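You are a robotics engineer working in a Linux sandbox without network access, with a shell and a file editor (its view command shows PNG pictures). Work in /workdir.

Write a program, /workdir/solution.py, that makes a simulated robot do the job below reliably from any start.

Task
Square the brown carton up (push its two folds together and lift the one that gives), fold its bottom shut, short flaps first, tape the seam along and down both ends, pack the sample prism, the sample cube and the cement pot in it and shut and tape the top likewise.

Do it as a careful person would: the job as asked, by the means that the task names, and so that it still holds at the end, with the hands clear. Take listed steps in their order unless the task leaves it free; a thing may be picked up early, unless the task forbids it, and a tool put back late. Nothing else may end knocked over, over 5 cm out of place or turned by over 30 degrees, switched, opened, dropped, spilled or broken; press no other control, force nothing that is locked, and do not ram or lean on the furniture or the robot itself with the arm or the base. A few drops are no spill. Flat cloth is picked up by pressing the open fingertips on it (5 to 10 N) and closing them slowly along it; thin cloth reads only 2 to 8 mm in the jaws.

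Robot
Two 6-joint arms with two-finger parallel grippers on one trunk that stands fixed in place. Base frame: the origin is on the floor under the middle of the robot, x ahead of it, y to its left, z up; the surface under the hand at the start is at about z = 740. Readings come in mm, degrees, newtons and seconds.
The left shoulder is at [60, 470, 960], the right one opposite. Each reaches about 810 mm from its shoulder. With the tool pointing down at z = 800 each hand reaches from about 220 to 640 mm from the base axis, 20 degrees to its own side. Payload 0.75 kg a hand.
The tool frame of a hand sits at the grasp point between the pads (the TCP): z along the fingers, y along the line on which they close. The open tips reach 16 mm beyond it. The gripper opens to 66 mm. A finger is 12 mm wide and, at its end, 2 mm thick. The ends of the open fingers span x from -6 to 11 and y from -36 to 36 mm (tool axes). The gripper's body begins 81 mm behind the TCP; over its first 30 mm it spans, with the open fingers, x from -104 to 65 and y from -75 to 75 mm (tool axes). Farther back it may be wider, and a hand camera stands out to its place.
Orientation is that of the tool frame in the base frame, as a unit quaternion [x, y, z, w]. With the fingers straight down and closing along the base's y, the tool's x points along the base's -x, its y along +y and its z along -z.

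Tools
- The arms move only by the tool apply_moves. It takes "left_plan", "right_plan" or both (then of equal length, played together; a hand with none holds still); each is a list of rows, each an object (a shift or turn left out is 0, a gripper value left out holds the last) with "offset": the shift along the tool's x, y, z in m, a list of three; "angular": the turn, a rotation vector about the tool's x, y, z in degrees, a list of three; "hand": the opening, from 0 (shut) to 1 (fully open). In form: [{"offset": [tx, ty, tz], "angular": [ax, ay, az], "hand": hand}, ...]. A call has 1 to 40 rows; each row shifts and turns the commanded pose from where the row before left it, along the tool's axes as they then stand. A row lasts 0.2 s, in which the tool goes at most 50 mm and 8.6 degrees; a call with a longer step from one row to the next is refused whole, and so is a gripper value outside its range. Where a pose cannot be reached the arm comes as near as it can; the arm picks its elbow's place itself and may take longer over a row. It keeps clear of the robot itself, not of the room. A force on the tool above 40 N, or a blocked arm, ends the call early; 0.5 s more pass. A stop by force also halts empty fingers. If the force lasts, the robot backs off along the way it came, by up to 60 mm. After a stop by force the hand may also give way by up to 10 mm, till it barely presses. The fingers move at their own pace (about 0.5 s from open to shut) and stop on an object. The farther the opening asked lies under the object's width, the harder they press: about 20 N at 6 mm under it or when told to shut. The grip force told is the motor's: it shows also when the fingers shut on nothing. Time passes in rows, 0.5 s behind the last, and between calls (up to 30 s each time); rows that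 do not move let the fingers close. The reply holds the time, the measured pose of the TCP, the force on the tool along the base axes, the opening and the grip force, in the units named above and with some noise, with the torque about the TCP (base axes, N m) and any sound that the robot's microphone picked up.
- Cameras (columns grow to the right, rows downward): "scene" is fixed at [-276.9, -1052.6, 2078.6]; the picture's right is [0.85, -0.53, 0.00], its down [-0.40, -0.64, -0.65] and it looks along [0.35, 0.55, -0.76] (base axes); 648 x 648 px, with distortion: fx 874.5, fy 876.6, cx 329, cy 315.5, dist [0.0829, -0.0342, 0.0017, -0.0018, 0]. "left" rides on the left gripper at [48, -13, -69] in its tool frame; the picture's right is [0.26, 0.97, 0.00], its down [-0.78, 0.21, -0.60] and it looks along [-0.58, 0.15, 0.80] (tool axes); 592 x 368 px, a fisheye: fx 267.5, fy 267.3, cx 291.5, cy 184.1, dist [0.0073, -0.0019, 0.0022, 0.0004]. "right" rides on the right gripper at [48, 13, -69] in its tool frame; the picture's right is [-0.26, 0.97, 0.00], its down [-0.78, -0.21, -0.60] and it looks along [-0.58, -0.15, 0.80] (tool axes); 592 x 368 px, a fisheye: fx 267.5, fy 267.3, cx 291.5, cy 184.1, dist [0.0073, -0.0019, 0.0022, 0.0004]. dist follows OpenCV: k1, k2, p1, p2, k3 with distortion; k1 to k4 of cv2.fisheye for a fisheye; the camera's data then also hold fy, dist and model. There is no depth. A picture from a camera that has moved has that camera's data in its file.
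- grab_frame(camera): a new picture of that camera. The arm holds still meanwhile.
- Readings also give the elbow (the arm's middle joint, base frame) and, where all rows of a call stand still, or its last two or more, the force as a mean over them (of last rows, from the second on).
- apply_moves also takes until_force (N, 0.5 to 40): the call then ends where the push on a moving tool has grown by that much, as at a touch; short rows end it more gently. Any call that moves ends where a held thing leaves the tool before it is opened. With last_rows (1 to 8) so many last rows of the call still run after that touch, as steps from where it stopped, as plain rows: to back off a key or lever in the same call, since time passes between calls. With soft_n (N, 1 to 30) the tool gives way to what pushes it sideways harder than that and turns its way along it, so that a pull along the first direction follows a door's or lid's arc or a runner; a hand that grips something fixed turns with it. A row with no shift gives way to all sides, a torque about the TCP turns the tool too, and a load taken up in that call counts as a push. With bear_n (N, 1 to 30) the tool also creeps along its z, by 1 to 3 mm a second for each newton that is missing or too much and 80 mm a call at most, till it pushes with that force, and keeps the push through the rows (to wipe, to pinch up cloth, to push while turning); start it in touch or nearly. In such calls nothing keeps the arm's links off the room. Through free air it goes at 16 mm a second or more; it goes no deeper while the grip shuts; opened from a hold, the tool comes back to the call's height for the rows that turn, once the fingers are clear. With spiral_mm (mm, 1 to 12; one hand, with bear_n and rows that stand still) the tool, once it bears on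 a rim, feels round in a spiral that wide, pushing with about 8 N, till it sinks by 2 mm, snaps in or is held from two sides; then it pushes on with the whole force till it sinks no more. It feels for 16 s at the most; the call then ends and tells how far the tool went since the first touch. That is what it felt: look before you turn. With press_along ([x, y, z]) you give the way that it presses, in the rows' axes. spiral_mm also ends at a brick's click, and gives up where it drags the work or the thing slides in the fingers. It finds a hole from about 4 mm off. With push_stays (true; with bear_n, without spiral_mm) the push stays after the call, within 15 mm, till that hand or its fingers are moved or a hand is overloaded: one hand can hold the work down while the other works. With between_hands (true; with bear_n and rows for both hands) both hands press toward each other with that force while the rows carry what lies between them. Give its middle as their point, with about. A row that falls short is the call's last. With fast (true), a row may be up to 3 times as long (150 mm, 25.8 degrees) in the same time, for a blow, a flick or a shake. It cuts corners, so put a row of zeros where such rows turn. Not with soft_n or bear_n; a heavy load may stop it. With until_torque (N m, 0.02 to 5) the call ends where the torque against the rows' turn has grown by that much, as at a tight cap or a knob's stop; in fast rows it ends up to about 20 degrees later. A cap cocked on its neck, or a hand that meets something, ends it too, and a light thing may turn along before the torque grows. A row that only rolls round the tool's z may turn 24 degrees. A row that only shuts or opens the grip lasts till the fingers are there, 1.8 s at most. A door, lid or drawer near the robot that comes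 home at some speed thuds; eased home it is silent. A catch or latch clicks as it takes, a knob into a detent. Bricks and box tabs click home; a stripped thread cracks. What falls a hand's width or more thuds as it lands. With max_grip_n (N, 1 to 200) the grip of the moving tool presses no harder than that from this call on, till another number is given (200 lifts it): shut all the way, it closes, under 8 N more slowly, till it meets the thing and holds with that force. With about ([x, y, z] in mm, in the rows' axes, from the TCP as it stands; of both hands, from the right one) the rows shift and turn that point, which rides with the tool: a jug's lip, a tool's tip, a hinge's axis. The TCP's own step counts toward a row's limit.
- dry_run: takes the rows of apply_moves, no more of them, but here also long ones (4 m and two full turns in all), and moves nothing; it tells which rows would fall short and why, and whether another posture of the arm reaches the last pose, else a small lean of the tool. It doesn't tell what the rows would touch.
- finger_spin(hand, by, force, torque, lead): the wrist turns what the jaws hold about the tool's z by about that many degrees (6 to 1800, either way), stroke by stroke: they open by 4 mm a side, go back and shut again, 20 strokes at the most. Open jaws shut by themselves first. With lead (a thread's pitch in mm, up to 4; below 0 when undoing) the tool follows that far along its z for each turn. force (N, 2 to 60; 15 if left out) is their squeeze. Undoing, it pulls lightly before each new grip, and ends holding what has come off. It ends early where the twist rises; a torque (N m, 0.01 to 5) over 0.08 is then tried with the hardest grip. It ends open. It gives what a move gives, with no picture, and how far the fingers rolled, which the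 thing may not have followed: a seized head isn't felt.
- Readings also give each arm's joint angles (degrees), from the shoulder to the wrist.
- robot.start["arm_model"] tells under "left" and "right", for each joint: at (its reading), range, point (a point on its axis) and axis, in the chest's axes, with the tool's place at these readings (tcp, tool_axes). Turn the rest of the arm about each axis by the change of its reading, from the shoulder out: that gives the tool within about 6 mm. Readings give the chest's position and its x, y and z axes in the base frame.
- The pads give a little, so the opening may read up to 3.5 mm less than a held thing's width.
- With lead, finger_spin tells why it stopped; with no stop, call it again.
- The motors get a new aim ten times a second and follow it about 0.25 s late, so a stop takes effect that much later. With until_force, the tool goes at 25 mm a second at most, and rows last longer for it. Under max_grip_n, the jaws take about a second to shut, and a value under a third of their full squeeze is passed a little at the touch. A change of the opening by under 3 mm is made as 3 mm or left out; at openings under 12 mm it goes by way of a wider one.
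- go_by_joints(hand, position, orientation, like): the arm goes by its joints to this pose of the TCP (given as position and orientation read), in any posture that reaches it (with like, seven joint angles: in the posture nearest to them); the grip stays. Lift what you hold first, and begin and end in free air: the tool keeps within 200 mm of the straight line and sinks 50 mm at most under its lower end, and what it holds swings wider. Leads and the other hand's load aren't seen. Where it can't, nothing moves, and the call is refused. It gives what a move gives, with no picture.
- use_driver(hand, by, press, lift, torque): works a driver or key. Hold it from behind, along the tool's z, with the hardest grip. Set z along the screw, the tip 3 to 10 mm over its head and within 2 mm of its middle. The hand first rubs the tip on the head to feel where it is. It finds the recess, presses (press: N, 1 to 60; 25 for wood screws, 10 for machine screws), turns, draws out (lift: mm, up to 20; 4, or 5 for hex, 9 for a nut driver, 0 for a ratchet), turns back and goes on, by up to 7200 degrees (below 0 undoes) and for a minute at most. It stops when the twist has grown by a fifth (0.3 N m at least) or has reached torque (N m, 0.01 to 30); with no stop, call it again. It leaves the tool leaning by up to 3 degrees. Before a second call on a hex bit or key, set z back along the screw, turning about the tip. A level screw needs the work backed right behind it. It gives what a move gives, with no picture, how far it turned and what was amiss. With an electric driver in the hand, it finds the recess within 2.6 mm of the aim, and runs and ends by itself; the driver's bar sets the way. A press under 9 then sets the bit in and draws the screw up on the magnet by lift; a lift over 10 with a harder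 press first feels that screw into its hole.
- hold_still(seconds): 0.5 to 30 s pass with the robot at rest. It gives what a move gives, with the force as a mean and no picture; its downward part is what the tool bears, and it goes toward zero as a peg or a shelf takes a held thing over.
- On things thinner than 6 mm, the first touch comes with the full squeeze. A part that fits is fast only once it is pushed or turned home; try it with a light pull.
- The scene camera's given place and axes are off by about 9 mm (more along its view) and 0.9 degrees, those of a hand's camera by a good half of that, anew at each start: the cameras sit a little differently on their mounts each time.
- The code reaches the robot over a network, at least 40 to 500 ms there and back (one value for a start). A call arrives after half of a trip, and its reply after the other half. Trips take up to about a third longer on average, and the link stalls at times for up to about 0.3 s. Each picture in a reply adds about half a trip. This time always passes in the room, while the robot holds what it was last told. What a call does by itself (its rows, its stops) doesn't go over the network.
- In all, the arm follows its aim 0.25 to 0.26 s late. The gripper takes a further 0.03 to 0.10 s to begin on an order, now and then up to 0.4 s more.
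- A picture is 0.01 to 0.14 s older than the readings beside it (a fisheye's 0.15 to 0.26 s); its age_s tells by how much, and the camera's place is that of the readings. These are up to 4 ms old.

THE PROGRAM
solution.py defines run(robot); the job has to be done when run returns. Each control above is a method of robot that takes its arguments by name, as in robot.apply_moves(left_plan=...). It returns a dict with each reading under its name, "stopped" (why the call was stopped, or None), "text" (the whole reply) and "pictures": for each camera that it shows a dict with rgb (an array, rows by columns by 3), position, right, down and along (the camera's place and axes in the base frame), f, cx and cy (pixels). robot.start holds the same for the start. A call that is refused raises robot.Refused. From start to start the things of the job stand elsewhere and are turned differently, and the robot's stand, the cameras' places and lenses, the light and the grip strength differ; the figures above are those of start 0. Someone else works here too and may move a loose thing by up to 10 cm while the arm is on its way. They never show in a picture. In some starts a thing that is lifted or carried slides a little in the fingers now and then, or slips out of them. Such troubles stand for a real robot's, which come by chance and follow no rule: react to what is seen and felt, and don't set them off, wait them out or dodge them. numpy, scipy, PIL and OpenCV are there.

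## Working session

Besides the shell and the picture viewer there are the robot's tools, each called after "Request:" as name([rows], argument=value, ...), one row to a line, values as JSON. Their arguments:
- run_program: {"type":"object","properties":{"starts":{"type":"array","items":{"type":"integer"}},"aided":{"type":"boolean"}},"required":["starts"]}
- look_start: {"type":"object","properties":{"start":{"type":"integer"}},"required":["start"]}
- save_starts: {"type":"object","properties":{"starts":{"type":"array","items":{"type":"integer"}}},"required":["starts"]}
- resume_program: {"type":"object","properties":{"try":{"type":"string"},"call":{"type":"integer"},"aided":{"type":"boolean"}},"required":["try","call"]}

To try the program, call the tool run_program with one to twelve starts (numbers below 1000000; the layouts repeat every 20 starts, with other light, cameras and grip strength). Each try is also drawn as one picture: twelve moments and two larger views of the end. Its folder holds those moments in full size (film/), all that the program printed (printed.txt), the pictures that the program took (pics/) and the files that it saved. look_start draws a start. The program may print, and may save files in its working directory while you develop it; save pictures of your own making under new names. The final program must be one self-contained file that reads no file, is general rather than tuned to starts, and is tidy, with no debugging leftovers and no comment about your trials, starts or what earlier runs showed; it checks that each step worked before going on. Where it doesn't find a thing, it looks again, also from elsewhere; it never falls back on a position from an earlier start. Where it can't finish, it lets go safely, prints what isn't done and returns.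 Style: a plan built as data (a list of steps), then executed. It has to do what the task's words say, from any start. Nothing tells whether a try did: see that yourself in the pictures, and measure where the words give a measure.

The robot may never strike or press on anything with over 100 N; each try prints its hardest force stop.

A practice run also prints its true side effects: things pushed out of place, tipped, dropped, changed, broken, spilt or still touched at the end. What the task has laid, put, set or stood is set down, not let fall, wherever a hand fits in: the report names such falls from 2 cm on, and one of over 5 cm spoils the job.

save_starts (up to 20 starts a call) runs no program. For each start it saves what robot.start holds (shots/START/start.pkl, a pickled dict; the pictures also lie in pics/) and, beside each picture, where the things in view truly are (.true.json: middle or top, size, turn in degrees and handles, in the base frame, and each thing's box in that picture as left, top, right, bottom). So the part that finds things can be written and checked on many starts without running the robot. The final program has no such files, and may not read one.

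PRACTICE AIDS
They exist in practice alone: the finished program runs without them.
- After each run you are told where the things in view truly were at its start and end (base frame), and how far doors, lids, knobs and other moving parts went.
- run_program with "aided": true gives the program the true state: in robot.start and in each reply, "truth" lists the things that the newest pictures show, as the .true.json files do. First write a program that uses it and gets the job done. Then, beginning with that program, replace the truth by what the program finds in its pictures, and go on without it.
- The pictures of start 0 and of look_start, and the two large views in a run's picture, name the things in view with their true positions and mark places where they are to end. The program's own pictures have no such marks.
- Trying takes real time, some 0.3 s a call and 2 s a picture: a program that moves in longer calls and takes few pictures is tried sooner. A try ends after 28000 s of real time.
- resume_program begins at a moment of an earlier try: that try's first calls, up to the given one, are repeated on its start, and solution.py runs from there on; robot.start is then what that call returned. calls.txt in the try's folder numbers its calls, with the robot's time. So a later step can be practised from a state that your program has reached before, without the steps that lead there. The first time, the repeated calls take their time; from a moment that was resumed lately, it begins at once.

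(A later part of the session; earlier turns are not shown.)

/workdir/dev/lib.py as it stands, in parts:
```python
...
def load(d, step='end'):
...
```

View /workdir/tmp/s.png

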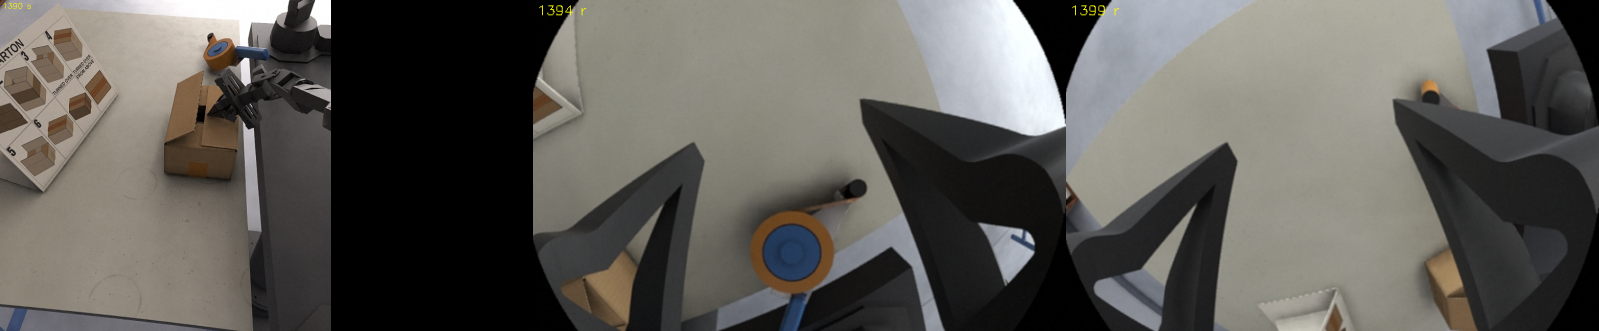

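```bash
cd /workdir; awk '/===== pack prism/{on=1} on' runs/093_start16/log.txt | grep -v "raised\|crossing\|heard\|  carton" | sed -E 's/ e \[[^]]*\]//g' | dev/c | awk '/TROUBLE/{print; exit} !/fold [0-9][0-9]? /' | head -30; cat src/f_goods.py
```

```text
[668] ===== pack prism clock 957 cpu 100
[673] seen sample prism [481.2 197.9] 122.8 (79,1) | true [477,201,760] yaw -57 tilt 0
[679] seen sample prism [482.1 197.5] 123.1 (72,0.8) | true [477,201,760] yaw -57 tilt 0
[686] held sample prism [481.6 196.3 837.0] width 39.7 | true [477,199,838] yaw -57 tilt 0
[705] seen sample prism [373.9 -52.9] 87.9 None | true [376,-54,767] yaw -92 tilt 0
[705] shown 49 1 0.0 0
[705] ===== pack cube clock 1013 cpu 101
[710] seen sample cube [591.3 204.0] 62.9 (66,0.7) | true [586,207,765] yaw -117 tilt 0
[715] seen sample cube [590.5 204.1] 63.4 (50,0.6) | true [586,207,765] yaw -117 tilt 0
[720] held sample cube [587.9 204.4 840.2] width 49.6 | true [583,207,840] yaw -117 tilt 1
[739] seen sample cube [320.1 -95.4] -0.9 None | true [316,-92,771] yaw -180 tilt 5
[739] shown 49 1 0.0 0
[739] ===== pack pot clock 1066 cpu 103
[746] seen cement pot [351.9 271.3] -50.8 (54,1) | true [347,275,763] yaw 20 tilt 0
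[749] seen cement pot [352.3 270.8] -60.9 (52,1) | true [347,275,763] yaw 20 tilt 0
[756] held cement pot [350.0 273.3 843.3] width 50.6 | true [344,277,843] yaw 20 tilt 0
[775] seen cement pot [322.9 -33.6] -91.1 None | true [318,-31,771] yaw -20 tilt 0
[775] shown 49 1 0.2 0.2
[775] ===== shut top clock 1119 cpu 104
[799] fold 105 r lag -3.1 f 5.4 0 112 0 108 [409,-71,797] yaw -91
[800] fold 120 r lag -4 f 4.7 0 128 0 108 [409,-71,797] yaw -91
[801] fold 135 r lag 4.3 f 3.8 0 135 0 107 [409,-71,797] yaw -91
[802] fold 146 r lag 15.2 f 4.8 0 135 0 107 [409,-71,797] yaw -91
[802] TROUBLE a flap does not fold to 146 degrees
# --------------------------------------------------------------------------------------- goods

LIFT_REACH = {PRISM.name: 520, CUBE.name: 610, POT.name: 630}   # from the left shoulder
PAD_POINT = vec(2, 0, 0)


def reach_of(place):
    return norm(place[..., :2, 3] - shoulder("left")[:2])


def footprint(good, place):
    """Points round a good's foot, for one pose or many."""
    a, b = good.half[:2]
    if good is POT:
        return apply(place, [a * heading(angle) for angle in range(0, 360, 30)])
    return apply(place, [(u, v, 0) for u in np.linspace(-a, a, int(a / 12) + 1) for v in (-b, 0, b)])


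def room_from(boxes, points):
    """How far each set of points stays from all the boxes."""
    return np.min([box_distance(*box, points).min(-1) for box in boxes] + [np.full(points.shape[:-2], 1e3)], 0)


def other_things(job, good):
    return [box for name, box in job.obstacles().items() if name in ("carton", "gun", *job.places) and name != good.name]


def pull_of(good, place):
    """The shift that brings a good near enough to be lifted."""
    excess = reach_of(place) - LIFT_REACH[good.name]
    return unit((shoulder("left") - place[:3, 3]) * (1, 1, 0)) * (excess + 20) * (excess > 0)


def lane_of(good, place):
    """Boxes that cover a good's way as it is pulled in."""
    return [good.solid.bounds(shifted(place, t * pull_of(good, place))) for t in np.linspace(0, 1, 8)]


def working_room(job):
    """Boxes on the table that the carton and the hands at its ends will need."""
    x = job.spot("upright")[0, 3]
    boxes = [(pose((x, 100, TABLE)), vec(62, 125, 50)), (pose((x, -200, TABLE)), vec(190, 285, 50))]
    return boxes + [Carton(base).bounds for base in sheet_path(job)]


def free_spot(job, good, place, avoid):
    """The spot nearest to a place at which a good can be set down and taken again, outside boxes to avoid if there is any."""
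    turns = range(-90, 90, 15) if good is PRISM else (0,)
    x = grid(range(220, 660, 10), range(60, 400, 10), turns)
    bearing = atand(x[:, 1] - shoulder("left")[1], x[:, 0] - shoulder("left")[0])
    spots = pose(x * (1, 1, 0) + TABLE * Z, spin(2, bearing + x[:, 2]))
    spots = spots[(reach_of(spots) > 290) & (reach_of(spots) < LIFT_REACH[good.name] - 12)]
    points = footprint(good, spots)
    edge = np.minimum(points[..., 0].min(1) - max(job.edges[0], PLATFORM_FRONT + 40), job.edges[1] - points[..., 1].max(1))
    shortfall = 30 * np.maximum(0, 32 - room_from(other_things(job, good), points)) + 30 * np.maximum(0, 18 - edge)
    for weight, boxes in avoid:
        shortfall += weight * np.clip(14 - room_from(boxes, points), 0, 60)
    return spots[np.argmin(shortfall + 0.1 * norm(spots[:, :3, 3] - place[:3, 3]))]


def grasps_of(job, good, lean):
    """Poses in which the left hand can take a good, the best first."""
    place, arm, rated = job.places[good.name], job.left, []
    outward = unit((place[:3, 3] - shoulder("left")) * (1, 1, 0))
    for turn in range(0, 360, {PRISM.name: 180, CUBE.name: 90, POT.name: 30}[good.name]):
        toward, top = heading(yaw_of(place) + turn), place[:3, 3] + (2 * good.half[2] - 4) * Z
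        try:
            T = arm.within_reach(lambda angle: pointing(top, toward, 90 - angle, at=PAD_POINT), lean)
        except Trouble:
            continue
        q = arm.joints(T)
        if easy(q) and toward @ outward > -0.35:
            room = job.clearance("left", q, ignore=(good.name, "table", "beyond"))
            rated.append((min(room, 12) + 4 * toward @ outward - 60 * T[2, 2] - 0.008 * gap(T, arm.goal)[1], T))
    if not rated:
        raise Trouble(f"the {good.name} is out of reach")
    return max(rated, key=lambda r: r[0])[1]


def look_again(job, good, reach=14, least=0.58):
    """Tells whether the left camera shows a good about where it is thought to lie; if not, searches for it."""
    before = job.places[good.name]
    place, found = fit_on_table([job.look("left")], good.solid, before, reach, close=True)
    truth_place(good.name, place, found)  #dev
    if found.share > least and found.count >= 14 and gap(before, place)[0] < 0.75 * reach:
        job.places[good.name] = place
        return True
    job.find_goods([good])
    return False


def hover_over(job, good, target):
    """Takes the left hand over target(), a pose that depends on the good's place, till the good is seen to stay."""
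    for least in (0.58, 0.5, 0.42, 0.35):
        job.travel("left", shifted(target(), -65 * target()[:3, 2]))
        if look_again(job, good, least=least) and gap(target(), job.left.goal)[1] < 35:
            return target()
    raise Trouble(f"the {good.name} does not stay in its place")


def pull_in(job, good):
    """Draws a good that is too far out to be lifted toward the arm, with the fingertips on its top."""
    def on_top(part=0.0, above=0.0):
        place = job.places[good.name]
        pull = pull_of(good, place)
        outward = unit((place[:3, 3] - shoulder("left")) * (1, 1, 0))
        point = place[:3, 3] + (2 * good.half[2] + above) * Z + 5 * outward + part * pull
        return job.left.within_reach(lambda lean: pointing(point, outward, 88 - lean))

    job.grip("left", 0)
    hover_over(job, good, on_top)
    pull = pull_of(good, job.places[good.name])
    trim = job.settle("left", on_top(0, 8), axes=(1, 1, 0))
    job.move(speed=8, left=(shifted(on_top(), trim), -8 * Z))
    job.move(speed=8, left=[(shifted(on_top(part), trim), 3.5 * unit(pull) - 8 * Z) for part in np.linspace(0, 1, 6)])
    job.move(speed=8, left=[on_top(1), on_top(1, 70)])
    job.places[good.name] = shifted(job.places[good.name], pull)
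    look_again(job, good, 28)


def take(job, good, lean=0):
    """Lifts a good with the left hand."""
    arm = job.left
    job.grip("left", 1)
    T = hover_over(job, good, lambda: grasps_of(job, good, lean))
    if reach_of(job.places[good.name]) > LIFT_REACH[good.name] + 15:
        raise Trouble(f"the {good.name} lies too far out to be lifted")
    trim = job.settle("left", shifted(T, -26 * T[:3, 2]))
    place, found = fit_on_table([job.look("left")], good.solid, job.places[good.name], 14, close=True)
    truth_place(good.name, place, found)  #dev
    if found.share < 0.35 or (np.abs(apply(inv(job.places[good.name]), place[:3, 3])) > 3 + good.half / 4).any():
        raise Trouble(f"the {good.name} is no longer under the hand")
    job.settle("left", shifted(T, trim))
    job.grip("left", 0)
    if abs(job.grip("left", 0) - 2 * good.half[1] + 2) > 5:
        raise Trouble(f"the hand has missed the {good.name}")
    hold = inv(arm.tool()) @ job.places.pop(good.name)
    job.holds["left"] = (good, hold)
    centres = apply(hold, [(u, 0, good.half[2]) for u in span(good.half[0] - good.half[1], 30)])
    arm.load, arm.cargo = (good.weight, centres.mean(0)), np.column_stack([centres, [1.3 * good.half[1]] * len(centres)])
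    job.shift("left", 80 * Z, speed=12)
    truth_hold(job, good)  #dev


def release(job, T):
    """Lowers the left hand to T, where what it holds stands, and lets go gently."""
    arm = job.left
    trim = job.settle("left", shifted(T, 14 * Z))
    job.move(speed=4, left=shifted(T, trim - 2 * Z))
    arm.load = (0.0, NONE)
    job.move(rest=2, left=shifted(T, trim - 2 * Z))
    for opening in np.linspace(arm.width / 66 + 0.1, 1, 3):
        job.grip("left", min(opening, 1))
    job.forget_hold("left")


def put_down(job, spot):
    """Carries the held good to a place on the table."""
    good, hold = job.holds["left"]
    log('  aside', good.name, spot[:2, 3], yaw_of(spot))  #dev
    targets = [spot @ pose(NONE, spin(2, turn)) @ inv(hold) for turn in range(0, 360, 180 if good is PRISM else 90)]
    outward = unit((spot[:3, 3] - shoulder("left")) * (1, 1, 0))
    T = min(targets, key=lambda T: T[:3, 0] @ outward)
    T = job.left.within_reach(lambda lean: turned(T, np.cross(outward, Z), lean, spot[:3, 3]))
    job.travel("left", shifted(T, 80 * Z))
    release(job, T)
    job.places[good.name] = level(*(T @ hold)[:2, 3], TABLE, yaw_of(T @ hold))
    job.shift("left", -70 * T[:3, 2])
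    look_again(job, good)


def arrange(job, goods, needed):
    """Brings goods within lifting reach, and all goods out of the needed boxes."""
    for _ in range(12):
        lying = [good for good in GOODS if good.name in job.places]
        far = [good for good in lying if pull_of(good, job.places[good.name]).any()]
        lanes = {good.name: lane_of(good, job.places[good.name]) for good in far}

        def within(boxes, good, margin):
            return room_from(boxes, footprint(good, job.places[good.name])) < margin

        def lanes_but(good):
            return [box for name, lane in lanes.items() if name != good.name for box in lane]

        wanted = [good for good in far if good.name in [g.name for g in goods] or within(needed, good, 0)]
        free = [good for good in far if not any(within(lanes[good.name], other, 8) for other in lying if other is not good)]
        near = [good for good in lying if good.name not in lanes]
        blocking = [good for good in near if wanted and within(lanes_but(good), good, 8)]
        in_the_way = [good for good in near if within(needed, good, 0)]
        if wanted and free:
            pull_in(job, free[0])
        elif blocking or in_the_way:
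            good = max(blocking or in_the_way, key=lambda g: g.half[0])
            spot = free_spot(job, good, job.places[good.name], [(10, lanes_but(good)), (2, needed)])
            take(job, good)
            put_down(job, spot)
        elif wanted:
            pull_in(job, min(wanted, key=lambda g: reach_of(job.places[g.name])))
        else:
            return
    raise Trouble("the goods cannot be brought out of the way")


def make_room(job):
    arrange(job, GOODS, working_room(job))
    job.go_home("left")


# Where each good goes: along and across the carton, and the hand's lean along and across it.
BERTHS = {PRISM.name: (-28, 44.5, 0, 24), CUBE.name: (18, -6, 10, 0), POT.name: (-44, -4, 0, 0)}
FLOOR = TABLE + 2 * BOARD


def pack(job, good):
    """Sets a good down in the carton; the prism by the far wall, which takes a hand that leans."""
    along, across, lean, tilt = BERTHS[good.name]
    if good.name in job.packed:
        return

    def inside(above, part=1.0):
        base = job.carton.base

        def hand(angle):
            T = turned(pointing(NONE, base[:3, 0], 90 - angle), base[:3, 0], tilt, NONE)
            lowest = footprint(good, T @ hold)[:, 2].min()
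            middle = apply(T @ hold, good.half[2] * Z)
            return shifted(T, (apply(base, (along, across * part, 0)) - middle) * (1, 1, 0) + (FLOOR + above - lowest) * Z)

        return job.left.within_reach(hand, lean)

    arrange(job, [good], [])
    take(job, good, lean)
    T, hold = job.left.goal, job.holds["left"][1]
    job.travel("left", shifted(T, (1010 - T[2, 3]) * Z + unit(shoulder("left") - T[:3, 3]) * (1, 1, 0) * max(0, reach_of(T) - 490)))
    job.approach(lambda _: {"left": inside(225, 0.65)}, None)
    job.move(speed=15, left=[inside(160, 0.65), inside(105), inside(40)])
    T = inside(0)
    release(job, T)
    job.move(speed=12, left=[shifted(T, -38 * T[:3, 2]), inside(95, 0.8), inside(215, 0.65)])
    berth = level(*apply(T @ hold, good.half[2] * Z)[:2], FLOOR, yaw_of(T @ hold))
    view = job.look_at("left", berth[:3, 3], apply(job.carton.base, (-30, -10, 290)))
    top = apply(berth, grid(span(0.6, 0.2), span(0.6, 0.2), (2,)) * good.half)
    uv = view.project(top[view.sees(top)])
    shown = view.sample("red", uv) > 0.08 if good is POT else view.sample("brown", uv) < 0.075
    truth_place(good.name, berth); log('   shown', len(uv), np.mean(shown), np.median(view.sample("brown", uv)), np.median(view.sample("red", uv)))  #dev
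    if shown.sum() < 0.6 * len(uv):
        raise Trouble(f"the {good.name} is not seen at its place in the carton")
    job.packed[good.name] = inv(job.carton.base) @ berth
```

```bash
cd /workdir && cat > dev/jumps.py <<'E'
import glob,sys,pickle,numpy as np
for pat in sys.argv[1:]:
  for d in sorted(glob.glob(f'/workdir/runs/{pat}')):
    try: V=pickle.load(open(d+'/dev.pkl','rb'))['views']
    except Exception: continue
    last={}; out=[]
    for v in V:
        for name,t in v['truth'].items():
            if name not in ('brown carton','sample prism','sample cube','cement pot','blue tape gun','leaflet'): continue
            p=last.get(name)
            if p and t['time']>p['time']:
                dd=np.subtract(t['centre'],p['centre']); dy=(t['yaw']-p['yaw']+180)%360-180
                if np.hypot(*dd[:2])>22 and abs(dd[2])<1.5 and t['centre'][2]<(900 if name in('brown carton','leaflet') else 775) and t['time']-p['time']<(14 if name!='blue tape gun' else 10) and not (name=='brown carton' and v['step'] in('open','square')):
                    out.append(f"{name.split()[-1]}@{v['step']}[{p['time']}-{t['time']}] {dd[:2].astype(int).tolist()} {dy:.0f}")
            last[name]=t
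    if out: print(d.split('/')[-1],'; '.join(out))
E
python3 dev/jumps.py '08*' '09*' | cut -c1-330
```

```text
080_start7 prism@make room[141-148] [-65, 70] 0; cube@make room[152-161] [-89, 72] 1
083_start10 prism@make room[135-144] [23, 92] -10; prism@make room[165-171] [-75, 49] -3
083_start13 prism@make room[147-156] [-2, 77] -16
083_start14 prism@make room[136-144] [-47, 28] 0
083_start8 cube@make room[135-143] [-61, 17] 0; prism@make room[191-198] [-23, 21] 1
083_start9 carton@take gun[467-473] [-22, 1] 1
088_start3 pot@make room[141-147] [57, -1] -1; prism@make room[190-198] [-63, 50] 0; prism@make room[244-250] [-17, 14] 0
088_start4 pot@pack pot[774-778] [14, -77] 1
090_start12 cube@take gun[695-704] [-101, -178] -153; gun@take gun[732-739] [-45, -70] -2
091_start1 prism@make room[144-151] [-45, 28] 0
091_start3 prism@make room[172-181] [-64, 51] 0
091_start5 prism@make room[176-185] [-119, 101] -2
092_start1 prism@make room[145-152] [-45, 27] 0
092_start10 prism@make room[137-144] [-101, 88] -5
092_start7 prism@make room[142-148] [-68, 74] 0; cube@make room[152-159] [-93, 72] 0
092_start8 prism@make room[173-180] [-22, 18] -1; pot@pack pot[777-783] [-56, 26] -2
093_start11 prism@make room[173-179] [-177, 109] 1; cube@pack cube[696-702] [38, -37] 0; cube@pack cube[762-769] [-44, 33] 1
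093_start13 prism@make room[150-159] [-37, 30] 0
093_start14 prism@make room[141-150] [-44, 27] 0
093_start15 prism@make room[194-198] [59, 63] 0; carton@tape top[1347-1349] [-47, 43] 0
093_start16 prism@make room[154-163] [-105, 67] 0
093_start18 prism@make room[175-182] [-92, 77] 0
093_start19 prism@make room[152-161] [-56, 76] 0; cube@make room[195-202] [-66, 53] 0
```

```bash
cd /workdir; wc -l src/*; cat src/z_plan.py
```

```text
   157 src/a_head.py
   448 src/b_arm.py
   294 src/c_vision.py
   283 src/d_things.py
   184 src/e_job.py
   250 src/f_goods.py
   408 src/g_carton.py
   296 src/h_tape.py
   104 src/z_plan.py
  2424 total
# ---------------------------------------------------------------------------------------- plan

# After trouble in a step the robot regroups and goes on from the step named as `again`, or from the same one.
# A step that finds its work done passes.
Step = namedtuple("Step", "name action arguments again", defaults=((), None))
PLAN = [
    Step("calibrate", calibrate),
    Step("survey", survey),
    Step("make room", make_room),
    Step("open", open_carton),
    Step("square", square_up, again="open"),
    Step("stand", stand_bottom_up, again="open"),
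    Step("centre bottom", centre_carton),
    Step("shut bottom", shut_bottom, again="centre bottom"),
    Step("take gun", take_gun, again="centre bottom"),
    Step("tape bottom", tape_seam, again="centre bottom"),
    Step("gun back", put_gun_back),
    Step("check bottom", check_tape, again="centre bottom"),
    Step("turn upright", turn_upright),
    Step("centre top", centre_carton),
    Step("pack prism", pack, (PRISM,), again="centre top"),
    Step("pack cube", pack, (CUBE,), again="centre top"),
    Step("pack pot", pack, (POT,), again="centre top"),
    Step("shut top", shut_top, again="centre top"),
    Step("take gun again", take_gun, again="centre top"),
    Step("tape top", tape_seam, again="centre top"),
    Step("gun back again", put_gun_back),
    Step("check top", check_tape, again="centre top"),
    Step("hands clear", Job.go_home),
]
TRIES = 4


def withdraw(job, side):
    """Draws a hand back from whatever it is at, and up."""
    arm = job.arms[side]
    with suppress(Trouble):
        job.move(speed=5, **{side: arm.goal})
    if side not in job.holds and arm.width > 5:
        job.grip(side, 1)
    for _ in range(3):
        back, up = -45 * arm.goal[:3, 2], 60 * Z
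        ways = ((up, up / 2 + back), (up,), (back,)) if back[2] > 20 else ((back, up), (back,), (up,))
        for steps in ways if job.clearance(side, arm.aim) < 20 else ():
            with suppress(Trouble):
                job.shift(side, *steps, speed=12)
                break


def let_go(job):
    """Sets down what the hands still hold and takes them out of the way, but for one that holds the seam."""
    job.call("hold_still", seconds=2)
    for side in [side for side in job.holds if job.arms[side].width < 10]:
        job.forget_hold(side)
    log('  let go', job.pressing, job.carton and apply(inv(job.carton.frame), job.left.tip))  #dev
    if job.pressing and abs(apply(inv(job.carton.frame), job.left.tip)[2] - TOP) > 9:
        job.pressing = False
        job.relax("left")
    free = SIDES[job.pressing:]
    for side in free:
        withdraw(job, side)
    if "left" in job.holds:
        good, hold = job.holds["left"]
        put_down(job, free_spot(job, good, job.left.goal @ hold, [(2, working_room(job))]))
    if "right" in job.holds:
        lay_gun_down(job)
    job.go_home(*free)


def regroup(job):
    """Frees the hands after trouble, and finds again what may have moved."""
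    let_go(job)
    if job.gun_home is None:
        return
    if not job.pressing:
        find_carton(job)
        lost = [good for good in GOODS if good.name not in job.places and good.name not in job.packed]
        if lost:
            job.find_goods(lost)


def run(robot):
    job, troubles, number, upset = Job(robot), Counter(), 0, False
    while number < len(PLAN) and max(troubles.values(), default=0) < TRIES:
        step = PLAN[number]
        if skip_step(job, number, step): number += 1; continue  #dev
        try:
            if upset:
                regroup(job)
                upset = False
            step.action(job, *step.arguments)
            number += 1
        except Trouble as trouble:
            log('TROUBLE', trouble)  #dev
            print(f"{step.name}: {trouble}")
            troubles[step.name] += 1
            if step.again and not upset:
                number = [other.name for other in PLAN].index(step.again)
            upset = True
    if number < len(PLAN):
        job.pressing = False
        with suppress(Trouble):
            let_go(job)
        print("not done:", "; ".join(step.name for step in PLAN[number:]))
```

```bash
cd /workdir; cat src/h_tape.py
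```

```text
# ---------------------------------------------------------------------------------------- tape

GUN_PINCH, GUN_WEIGHT = vec(-76, -17, 27), 4.0          # where the pads take the handle
PINCH_POINT = vec(2, 0, 12)                             # about which the gun swings in a light grip, in the tool frame
# A seat: how far the gun has swung, rocked and twisted between the pads, its shift toward one of them,
# and where along and across the handle they pinch it.
SEAT = vec(22.5, 0, 0, 0, -80, 28)


def gun_hold(seat):
    """The gun's pose in the tool frame, for one seat or many."""
    swing, rock, twist, shift, along, across = np.moveaxis(seat, -1, 0)
    pinched = np.stack([along, np.full_like(along, HANDLE[1]), across], -1)
    return pose(PINCH_POINT + shift[..., None] * Y, spin(1, swing - 90) @ spin(2, rock) @ spin(0, twist)) @ pose(-pinched)


def hold_gun(job, seat):
    job.seat, hold = seat, gun_hold(seat)
    job.holds["right"] = ("tape gun", hold)
    job.right.load, job.right.contact = (GUN_WEIGHT, apply(hold, GUN_CENTRE)), apply(hold, ROLLER)
    job.right.cargo = np.column_stack([apply(hold, GUN_BALLS[:, :3]), GUN_BALLS[:, 3]])


def fit_seat(job, seats, sigma):
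    """Measures how the gun sits in the hand, beginning with the best of some seats; tells whether it is seen there."""
    views, tool = [job.look("right"), job.look("scene", cargo=False)], job.right.tool()
    if job.right.width < 12:
        raise Trouble("the tape gun has left the hand")
    middle = tool @ gun_hold(seats.mean(0))
    glossy = apply(middle, HANDLE + np.linspace(20, -60, 5)[:, None] * X)
    views[0].hiding = np.column_stack([glossy, np.full(5, 17)])
    seat = seats[sweep(views, HELD_GUN.at(middle), tool @ gun_hold(seats) @ inv(middle), 1.5)]
    found = fit(views, lambda x: HELD_GUN.at(tool @ gun_hold(seat + x)), sigma, step=4, slack=1)
    seen = found.share > 0.38 and found.count > 20
    if seen:
        hold_gun(job, seat + found.x)
    truth_gun(job, found)  #dev
    return seen


def measure_gun(job):
    """Measures the seat of a gun that may have slid anywhere between the pads."""
    if not fit_seat(job, SEAT + grid(span(16, 2), span(7, 1.4), (0,), (0,), span(20, 4), (0,)), (4, 4, 0.3, 0.5, 4, 2)):
        raise Trouble("the tape gun is not seen in the hand")


def follow_gun(job):
    """Measures how far the gun has swung and rocked between the fingers, as it does under load."""
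    seats = job.seat * (1, 0, 0, 0, 1, 1) + grid(span(5, 1), span(13, 1), *[(0,)] * 4)
    if not fit_seat(job, seats, (3, 4, 0.3, 0.5, 2, 0.5)):
        measure_gun(job)


def sweep_gun(job, start, way, push=NONE):
    """Leads the shut right fingertips from a point along a way, in the hand's pose that has the most room."""
    def rating(T):
        q = job.right.joints(np.array([shifted(T, 100 * Z), T, shifted(T, way)]))
        room = job.clearance("right", q, ignore=("gun", "table")).min() if easy(q).all() else -1e3
        return min(room, 20) - 30 * T[2, 2] - 0.01 * np.abs(np.nan_to_num(q[0]) - HOME).sum()

    job.grip("right", 0)
    T = max((pointing(start, heading(angle), dip) for angle in range(0, 360, 30) for dip in (88, 75, 62)), key=rating)
    job.travel("right", shifted(T, 100 * Z))
    job.move(speed=8, right=[shifted(T, 8 * Z), (T, push * Z), (shifted(T, way), push), shifted(T, way), shifted(T, way + 100 * Z)])
    job.gun = None


def topple_gun(job):
    """Tips the gun over from its edge onto its plate."""
    across = job.gun[:3, 2]
    sweep_gun(job, apply(job.gun, ROLL) * (1, 1, 0) + (TABLE + 90) * Z + 55 * across, -80 * across)


def drag_gun(job):
    """Draws the gun toward its first place, with the fingertips on its roll."""
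    here, home = (apply(place, GUN_CENTRE) * (1, 1, 0) for place in (job.gun, job.gun_home))
    sweep_gun(job, here + (TABLE + 57) * Z, unit(home - here) * min(110, norm(home - here)), 3 * unit(home - here) - 8 * Z)


def take_gun(job):
    """Lifts the gun in a light grip, so that it swings down, leans the hand and grips hard."""
    def over(place, height=0, dip=90):
        toward = unit(place[:3, 0] * (1, 1, 0)) * np.sign(place[2, 2])
        return pointing(apply(place, GUN_PINCH) + height * Z, toward, dip, at=PINCH_POINT)

    def handy(place):
        q = job.right.joints(np.array([over(place), over(place, 275)]))
        log('  handy', easy(q), job.clearance("right", q, ignore=("gun", "table")))  #dev
        return easy(q).all() and job.clearance("right", q, ignore=("gun", "table")).min() > 4

    for _ in range(7):
        if job.gun is None:
            job.find_gun()
        if abs(job.gun[2, 2]) < 0.5:
            topple_gun(job)
        elif not handy(job.gun) and gap(job.gun, job.gun_home)[0] > 40:
            drag_gun(job)
        else:
            job.grip("right", 1)
            job.travel("right", over(job.gun, 110))
            place, found = fit_on_table([job.look("scene"), job.look("right")], GUN, job.gun, 14)
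            truth_place('blue tape gun', place, found)  #dev
            job.gun, moved = place if found.share > 0.5 else None, gap(job.gun, place)[0]
            if job.gun is not None and moved < 10:
                break
    else:
        raise Trouble("the tape gun does not stay in its place")
    trim = job.settle("right", over(place, 28))
    job.settle("right", shifted(over(place), trim))
    job.grip("right", 0, 12)
    width = job.grip("right", 0, 12)
    log('  gun width', width)  #dev
    if abs(width - 19) > 5:
        raise Trouble("the hand has missed the tape gun")
    job.gun = None
    hold_gun(job, SEAT * (0, 1, 1, 1, 1, 1))
    job.move(speed=10, right=over(place, 275))
    job.travel("right", over(job.gun_home, 275))
    hold_gun(job, SEAT)
    job.move(turn=3, rest=3, right=over(job.gun_home, 275, 55))
    job.grip("right", 0)
    measure_gun(job)


# The roller's way: its place along the seam and above the carton's middle, the gun's pitch, the push along the seam
# and down, how far that push rocks the gun in the fingers (as last seen, if not given), and a shift aside.
WALL, FIRM = 135.5, 6.3                                 # the roller's place on an end wall; the rock at which the pads hold
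TO_START = ((-156, 70, -68), (-156, 40, -78), (-156, 15, -86), (-138, 15, -86))
UP_START = ((15, -86), (28, -82), (40, -78), (50, -74))    # height and pitch; the push is what the tape needs to take
OVER_START = ((-WALL, 57, -70, 2, 0, 5), (-WALL, 66, -66, 0.5, 0, 2), (-122, 74, -63), (-108, 72, -62))
FIRST_STRETCH = ((-108, 68, -62, 0.7, 5, 0.7), (-104, 68, -62, 1, 8, 3.3), (-88, 68, -62, 1, 10, 5.5), (-68, 68, -63, 1, 10, FIRM))
ALONG_SEAM = ((-40, 67, -62, 1, 10, FIRM), (0, 67, -60, 1, 10, FIRM), (40, 67, -58, 1, 9, FIRM), (75, 68, -52, 0.5, 7, FIRM),
              (100, 68, -45, 0.5, 5.5, FIRM), (112, 68, -38, 0.5, 4.5, 6))
OVER_END = ((114, 69, -35, 0, 3, 4), (116, 69, -35, 0, 1.5, 1), (120, 72, -35, 0, 0, -1.5), (139, 68, -35))
DOWN_END = tuple((WALL, height, -35, -5.5, 0, -FIRM, -6) for height in (36, 26, 15))
CUT = ((WALL, 4, -35, -5.5, 0, -FIRM, -6), *((WALL, 4, pitch, -3.2, 0, -FIRM, -5) for pitch in (-42, -50, -57)),
       (170, 2, -50), (300, 12, -50))


def roller_at(job, along, height, pitch, forward=0, down=0, rock=None, aside=0):
    """The right hand's pose and push for the roller at a place over the carton; less steep if out of reach."""
    frame, seat = job.carton.frame, job.seat.copy()
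    seat[1] = seat[1] if rock is None else rock

    def hand(less):
        R = frame[:3, :3] @ spin(1, 180 + pitch + less) @ spin(0, -90)
        return pose(apply(frame, (along, aside, height)) - R @ ROLLER, R) @ inv(gun_hold(seat))

    return job.right.within_reach(hand), forward * job.carton.along - down * Z


def roll(job, waypoints, speed=5):
    """Leads the roller through waypoints; gives the sounds heard: "rip" as tape runs off, "snap" as it parts."""
    job.heard.clear()
    for waypoint in waypoints:
        job.move(speed=speed, turn=2, rest=2, right=roller_at(job, *waypoint))
        follow_gun(job)
        truth_roller(job, waypoint)  #dev
    return set(job.heard)


def stick_tape(job, height, pitch, least):
    """Presses the roller on the left wall, harder and harder, till tape runs off; gives a push that keeps it running."""
    for push in np.arange(least, 9):
        if "rip" in roll(job, [(-WALL, height, pitch, push, 0, FIRM)], 4):
            return max(push + 0.5, 4.5)
    raise Trouble("the tape does not take on the carton's end")


def climb_start_wall(job):
    """Sticks the tape's end on the left wall and rolls it up to the edge; gives the sounds heard on the way."""
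    push = stick_tape(job, *UP_START[0], 3)
    job.measure_carton("left")
    heard = roll(job, [(-WALL, *stop, push, 0, FIRM) for stop in UP_START[1:3]])
    if "rip" not in heard:
        push = stick_tape(job, *UP_START[2], push + 1)
    return heard | roll(job, [(-WALL, *UP_START[3], push, 0, FIRM)])


def roller_place(job):
    return apply(inv(job.carton.frame), job.right.tip)


def meet_end_wall(job):
    """Brings the roller onto the right wall below its edge, on which it would ride up; gives the sounds heard."""
    heard = set()
    for height in (46, 40, 34):
        heard |= roll(job, [(141, height + 2, -35), (WALL, height, -35, -2.5, 0, -3.5, -2), (WALL, height, -35, -4.5, 0, -6, -4)], 4)
        if roller_place(job)[2] < TOP - 6:
            return heard
    raise Trouble("the roller does not get over the carton's edge")


def press_beside_seam(job):
    """Moves the left fingertips out of the gun's way, to keep the carton from sliding."""
    beside = FOLD_NEAR._replace(offset=-20, radius=24)
    T, job.pressing = job.left.goal, False
    job.move(speed=8, left=[(T, -3 * Z), shifted(T, 14 * Z - 10 * job.carton.frame[:3, 1]),
                            on_flap(job, "left", beside, 90, above=16)[0], on_flap(job, "left", beside, 90, 14)])


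def tape_seam(job):
    """Lays one strip up the left wall, along the seam and down the right wall, and cuts it."""
    near = shifted(job.right.goal, (job.carton.frame[0, 3] + 20 - job.right.tip[0]) * X + 50 * Z)
    job.move(speed=20, turn=4, right=[near] + [roller_at(job, along, 100, pitch, aside=aside) for along, pitch, aside in
                                               ((250, -65, 60), (60, -55, 80), (-150, -60, 60))])
    job.move(speed=5, left=(job.left.goal, job.left.push - 2.5 * Z))
    measure_gun(job)
    roll(job, TO_START, 8)
    heard = climb_start_wall(job) | roll(job, OVER_START + FIRST_STRETCH)
    press_beside_seam(job)
    job.measure_carton("left")
    heard |= roll(job, ALONG_SEAM) | roll(job, OVER_END, 4) | meet_end_wall(job) | roll(job, DOWN_END, 4)
    cut = "snap" in roll(job, CUT, 5)
    job.move(speed=8, left=[(job.left.goal, -2 * Z), shifted(job.left.goal, 25 * Z), shifted(job.left.goal, 90 * Z)])
    if "snap" in heard or not cut:
        raise Trouble("the tape has not gone on in one strip")


def bare_places(carton, views):
    """The places along the seam and down the end walls that have the hue of the card beside them, and no gloss."""
    places = [(along, TOP, Z) for along in span(108, 18)]
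    places += [(end * (HALF_LONG + BOARD), TOP - depth, end * carton.along) for end in (-1, 1) for depth in (12, 22, 32)]
    band, bare = span(14, 2), []
    for along, height, outward in places:
        points, contrasts = apply(carton.frame, grid((along,), np.r_[band, band / 2 - 44, band / 2 + 44], (height,))), []
        for view in views:
            if view.sees(points).all() and unit(view.T[:3, 3] - points[0]) @ outward > 0.2:
                brown, grey = (np.median(view.sample(tint, view.project(points)).reshape(3, -1), 1) for tint in ("brown", "grey"))
                contrasts.append(np.abs(brown[0] - brown[1:]).min() + 2 * max(grey[0] - grey[1:].max(), 0))
        log('  tape', along, height, np.round(100 * np.array(contrasts)))  #dev
        if contrasts and max(contrasts) < 0.045:
            bare.append((along, height))
    return bare


def check_tape(job):
    """Looks at the strip from above and from both ends."""
    frame = job.carton.frame
    for side in SIDES:
        job.grip(side, 1)
    above = job.look_at("right", apply(frame, (-50, 0, TOP)), apply(frame, (30, 0, TOP + 220)))
    for side, end in reversed(SIGN.items()):
        job.face(side, apply(frame, (90 * end, 0, TOP)), apply(frame, (290 * end, 0, TOP + 130)))
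    views = job.measure_carton(*SIDES)
    if job.carton.shows_open(views, job.gun):
        raise Trouble("the tape does not hold the flaps")
    if bare_places(job.carton, views + [above]):
        raise Trouble("the tape does not run all the way")


def lay_gun_down(job):
    """Stands the gun on its roller end at its first place and lets it swing flat in a light grip."""
    home, hold = job.gun_home, job.holds["right"][1]
    foot, grip = ROLLER * (1, 1, 0), apply(inv(hold), PINCH_POINT)

    def gun(pitch):
        return home @ pose(foot) @ pose(NONE, spin(1, pitch)) @ pose(-foot - 12 * sind(pitch) * X)

    def hand(pitch, dip):
        return pointing(apply(gun(pitch), grip), home[:3, 0], dip, at=PINCH_POINT)

    along = roller_place(job)[0]
    if along < 240:
        job.move(speed=15, turn=3, right=[roller_at(job, stop, 110, -60, aside=70) for stop in np.linspace(along, 280, 3)])
    upright, dip = gun(72) @ inv(hold), 72 - atand(hold[0, 0], hold[2, 0])
    level_with = shifted(upright, (job.right.goal[0, 3] - upright[0, 3]) * X + 60 * Z)
    job.move(speed=20, turn=4, right=[level_with, shifted(upright, 45 * Z)])
    job.move(speed=6, rest=2, right=upright)
    job.right.load = (GUN_WEIGHT / 2, PINCH_POINT)
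    job.grip("right", 0, 12)
    job.move(speed=7, turn=3, right=[hand(72 * (1 - t), dip + (90 - dip) * min(1, 1.3 * t)) for t in np.linspace(0.15, 1, 8)])
    job.forget_hold("right")
    job.gun = home
    job.move(rest=2, right=job.right.goal)
    job.grip("right", 1)
    job.shift("right", 120 * Z, speed=15)


def put_gun_back(job):
    """Lays the gun down, and anew if it does not lie as it did at first."""
    for _ in range(3):
        if "right" in job.holds:
            lay_gun_down(job)
            place, found = fit_on_table([job.look("scene"), job.look("right")], GUN, job.gun, 28)
            truth_place('blue tape gun', place, found)  #dev
            job.gun = place if found.share > 0.5 else None
        if job.gun is None:
            job.find_gun()
        distance, angle = gap(job.gun, job.gun_home)
        if distance < 38 and angle < 20:
            return
        take_gun(job)
    raise Trouble("the tape gun does not come to lie in its place")
```

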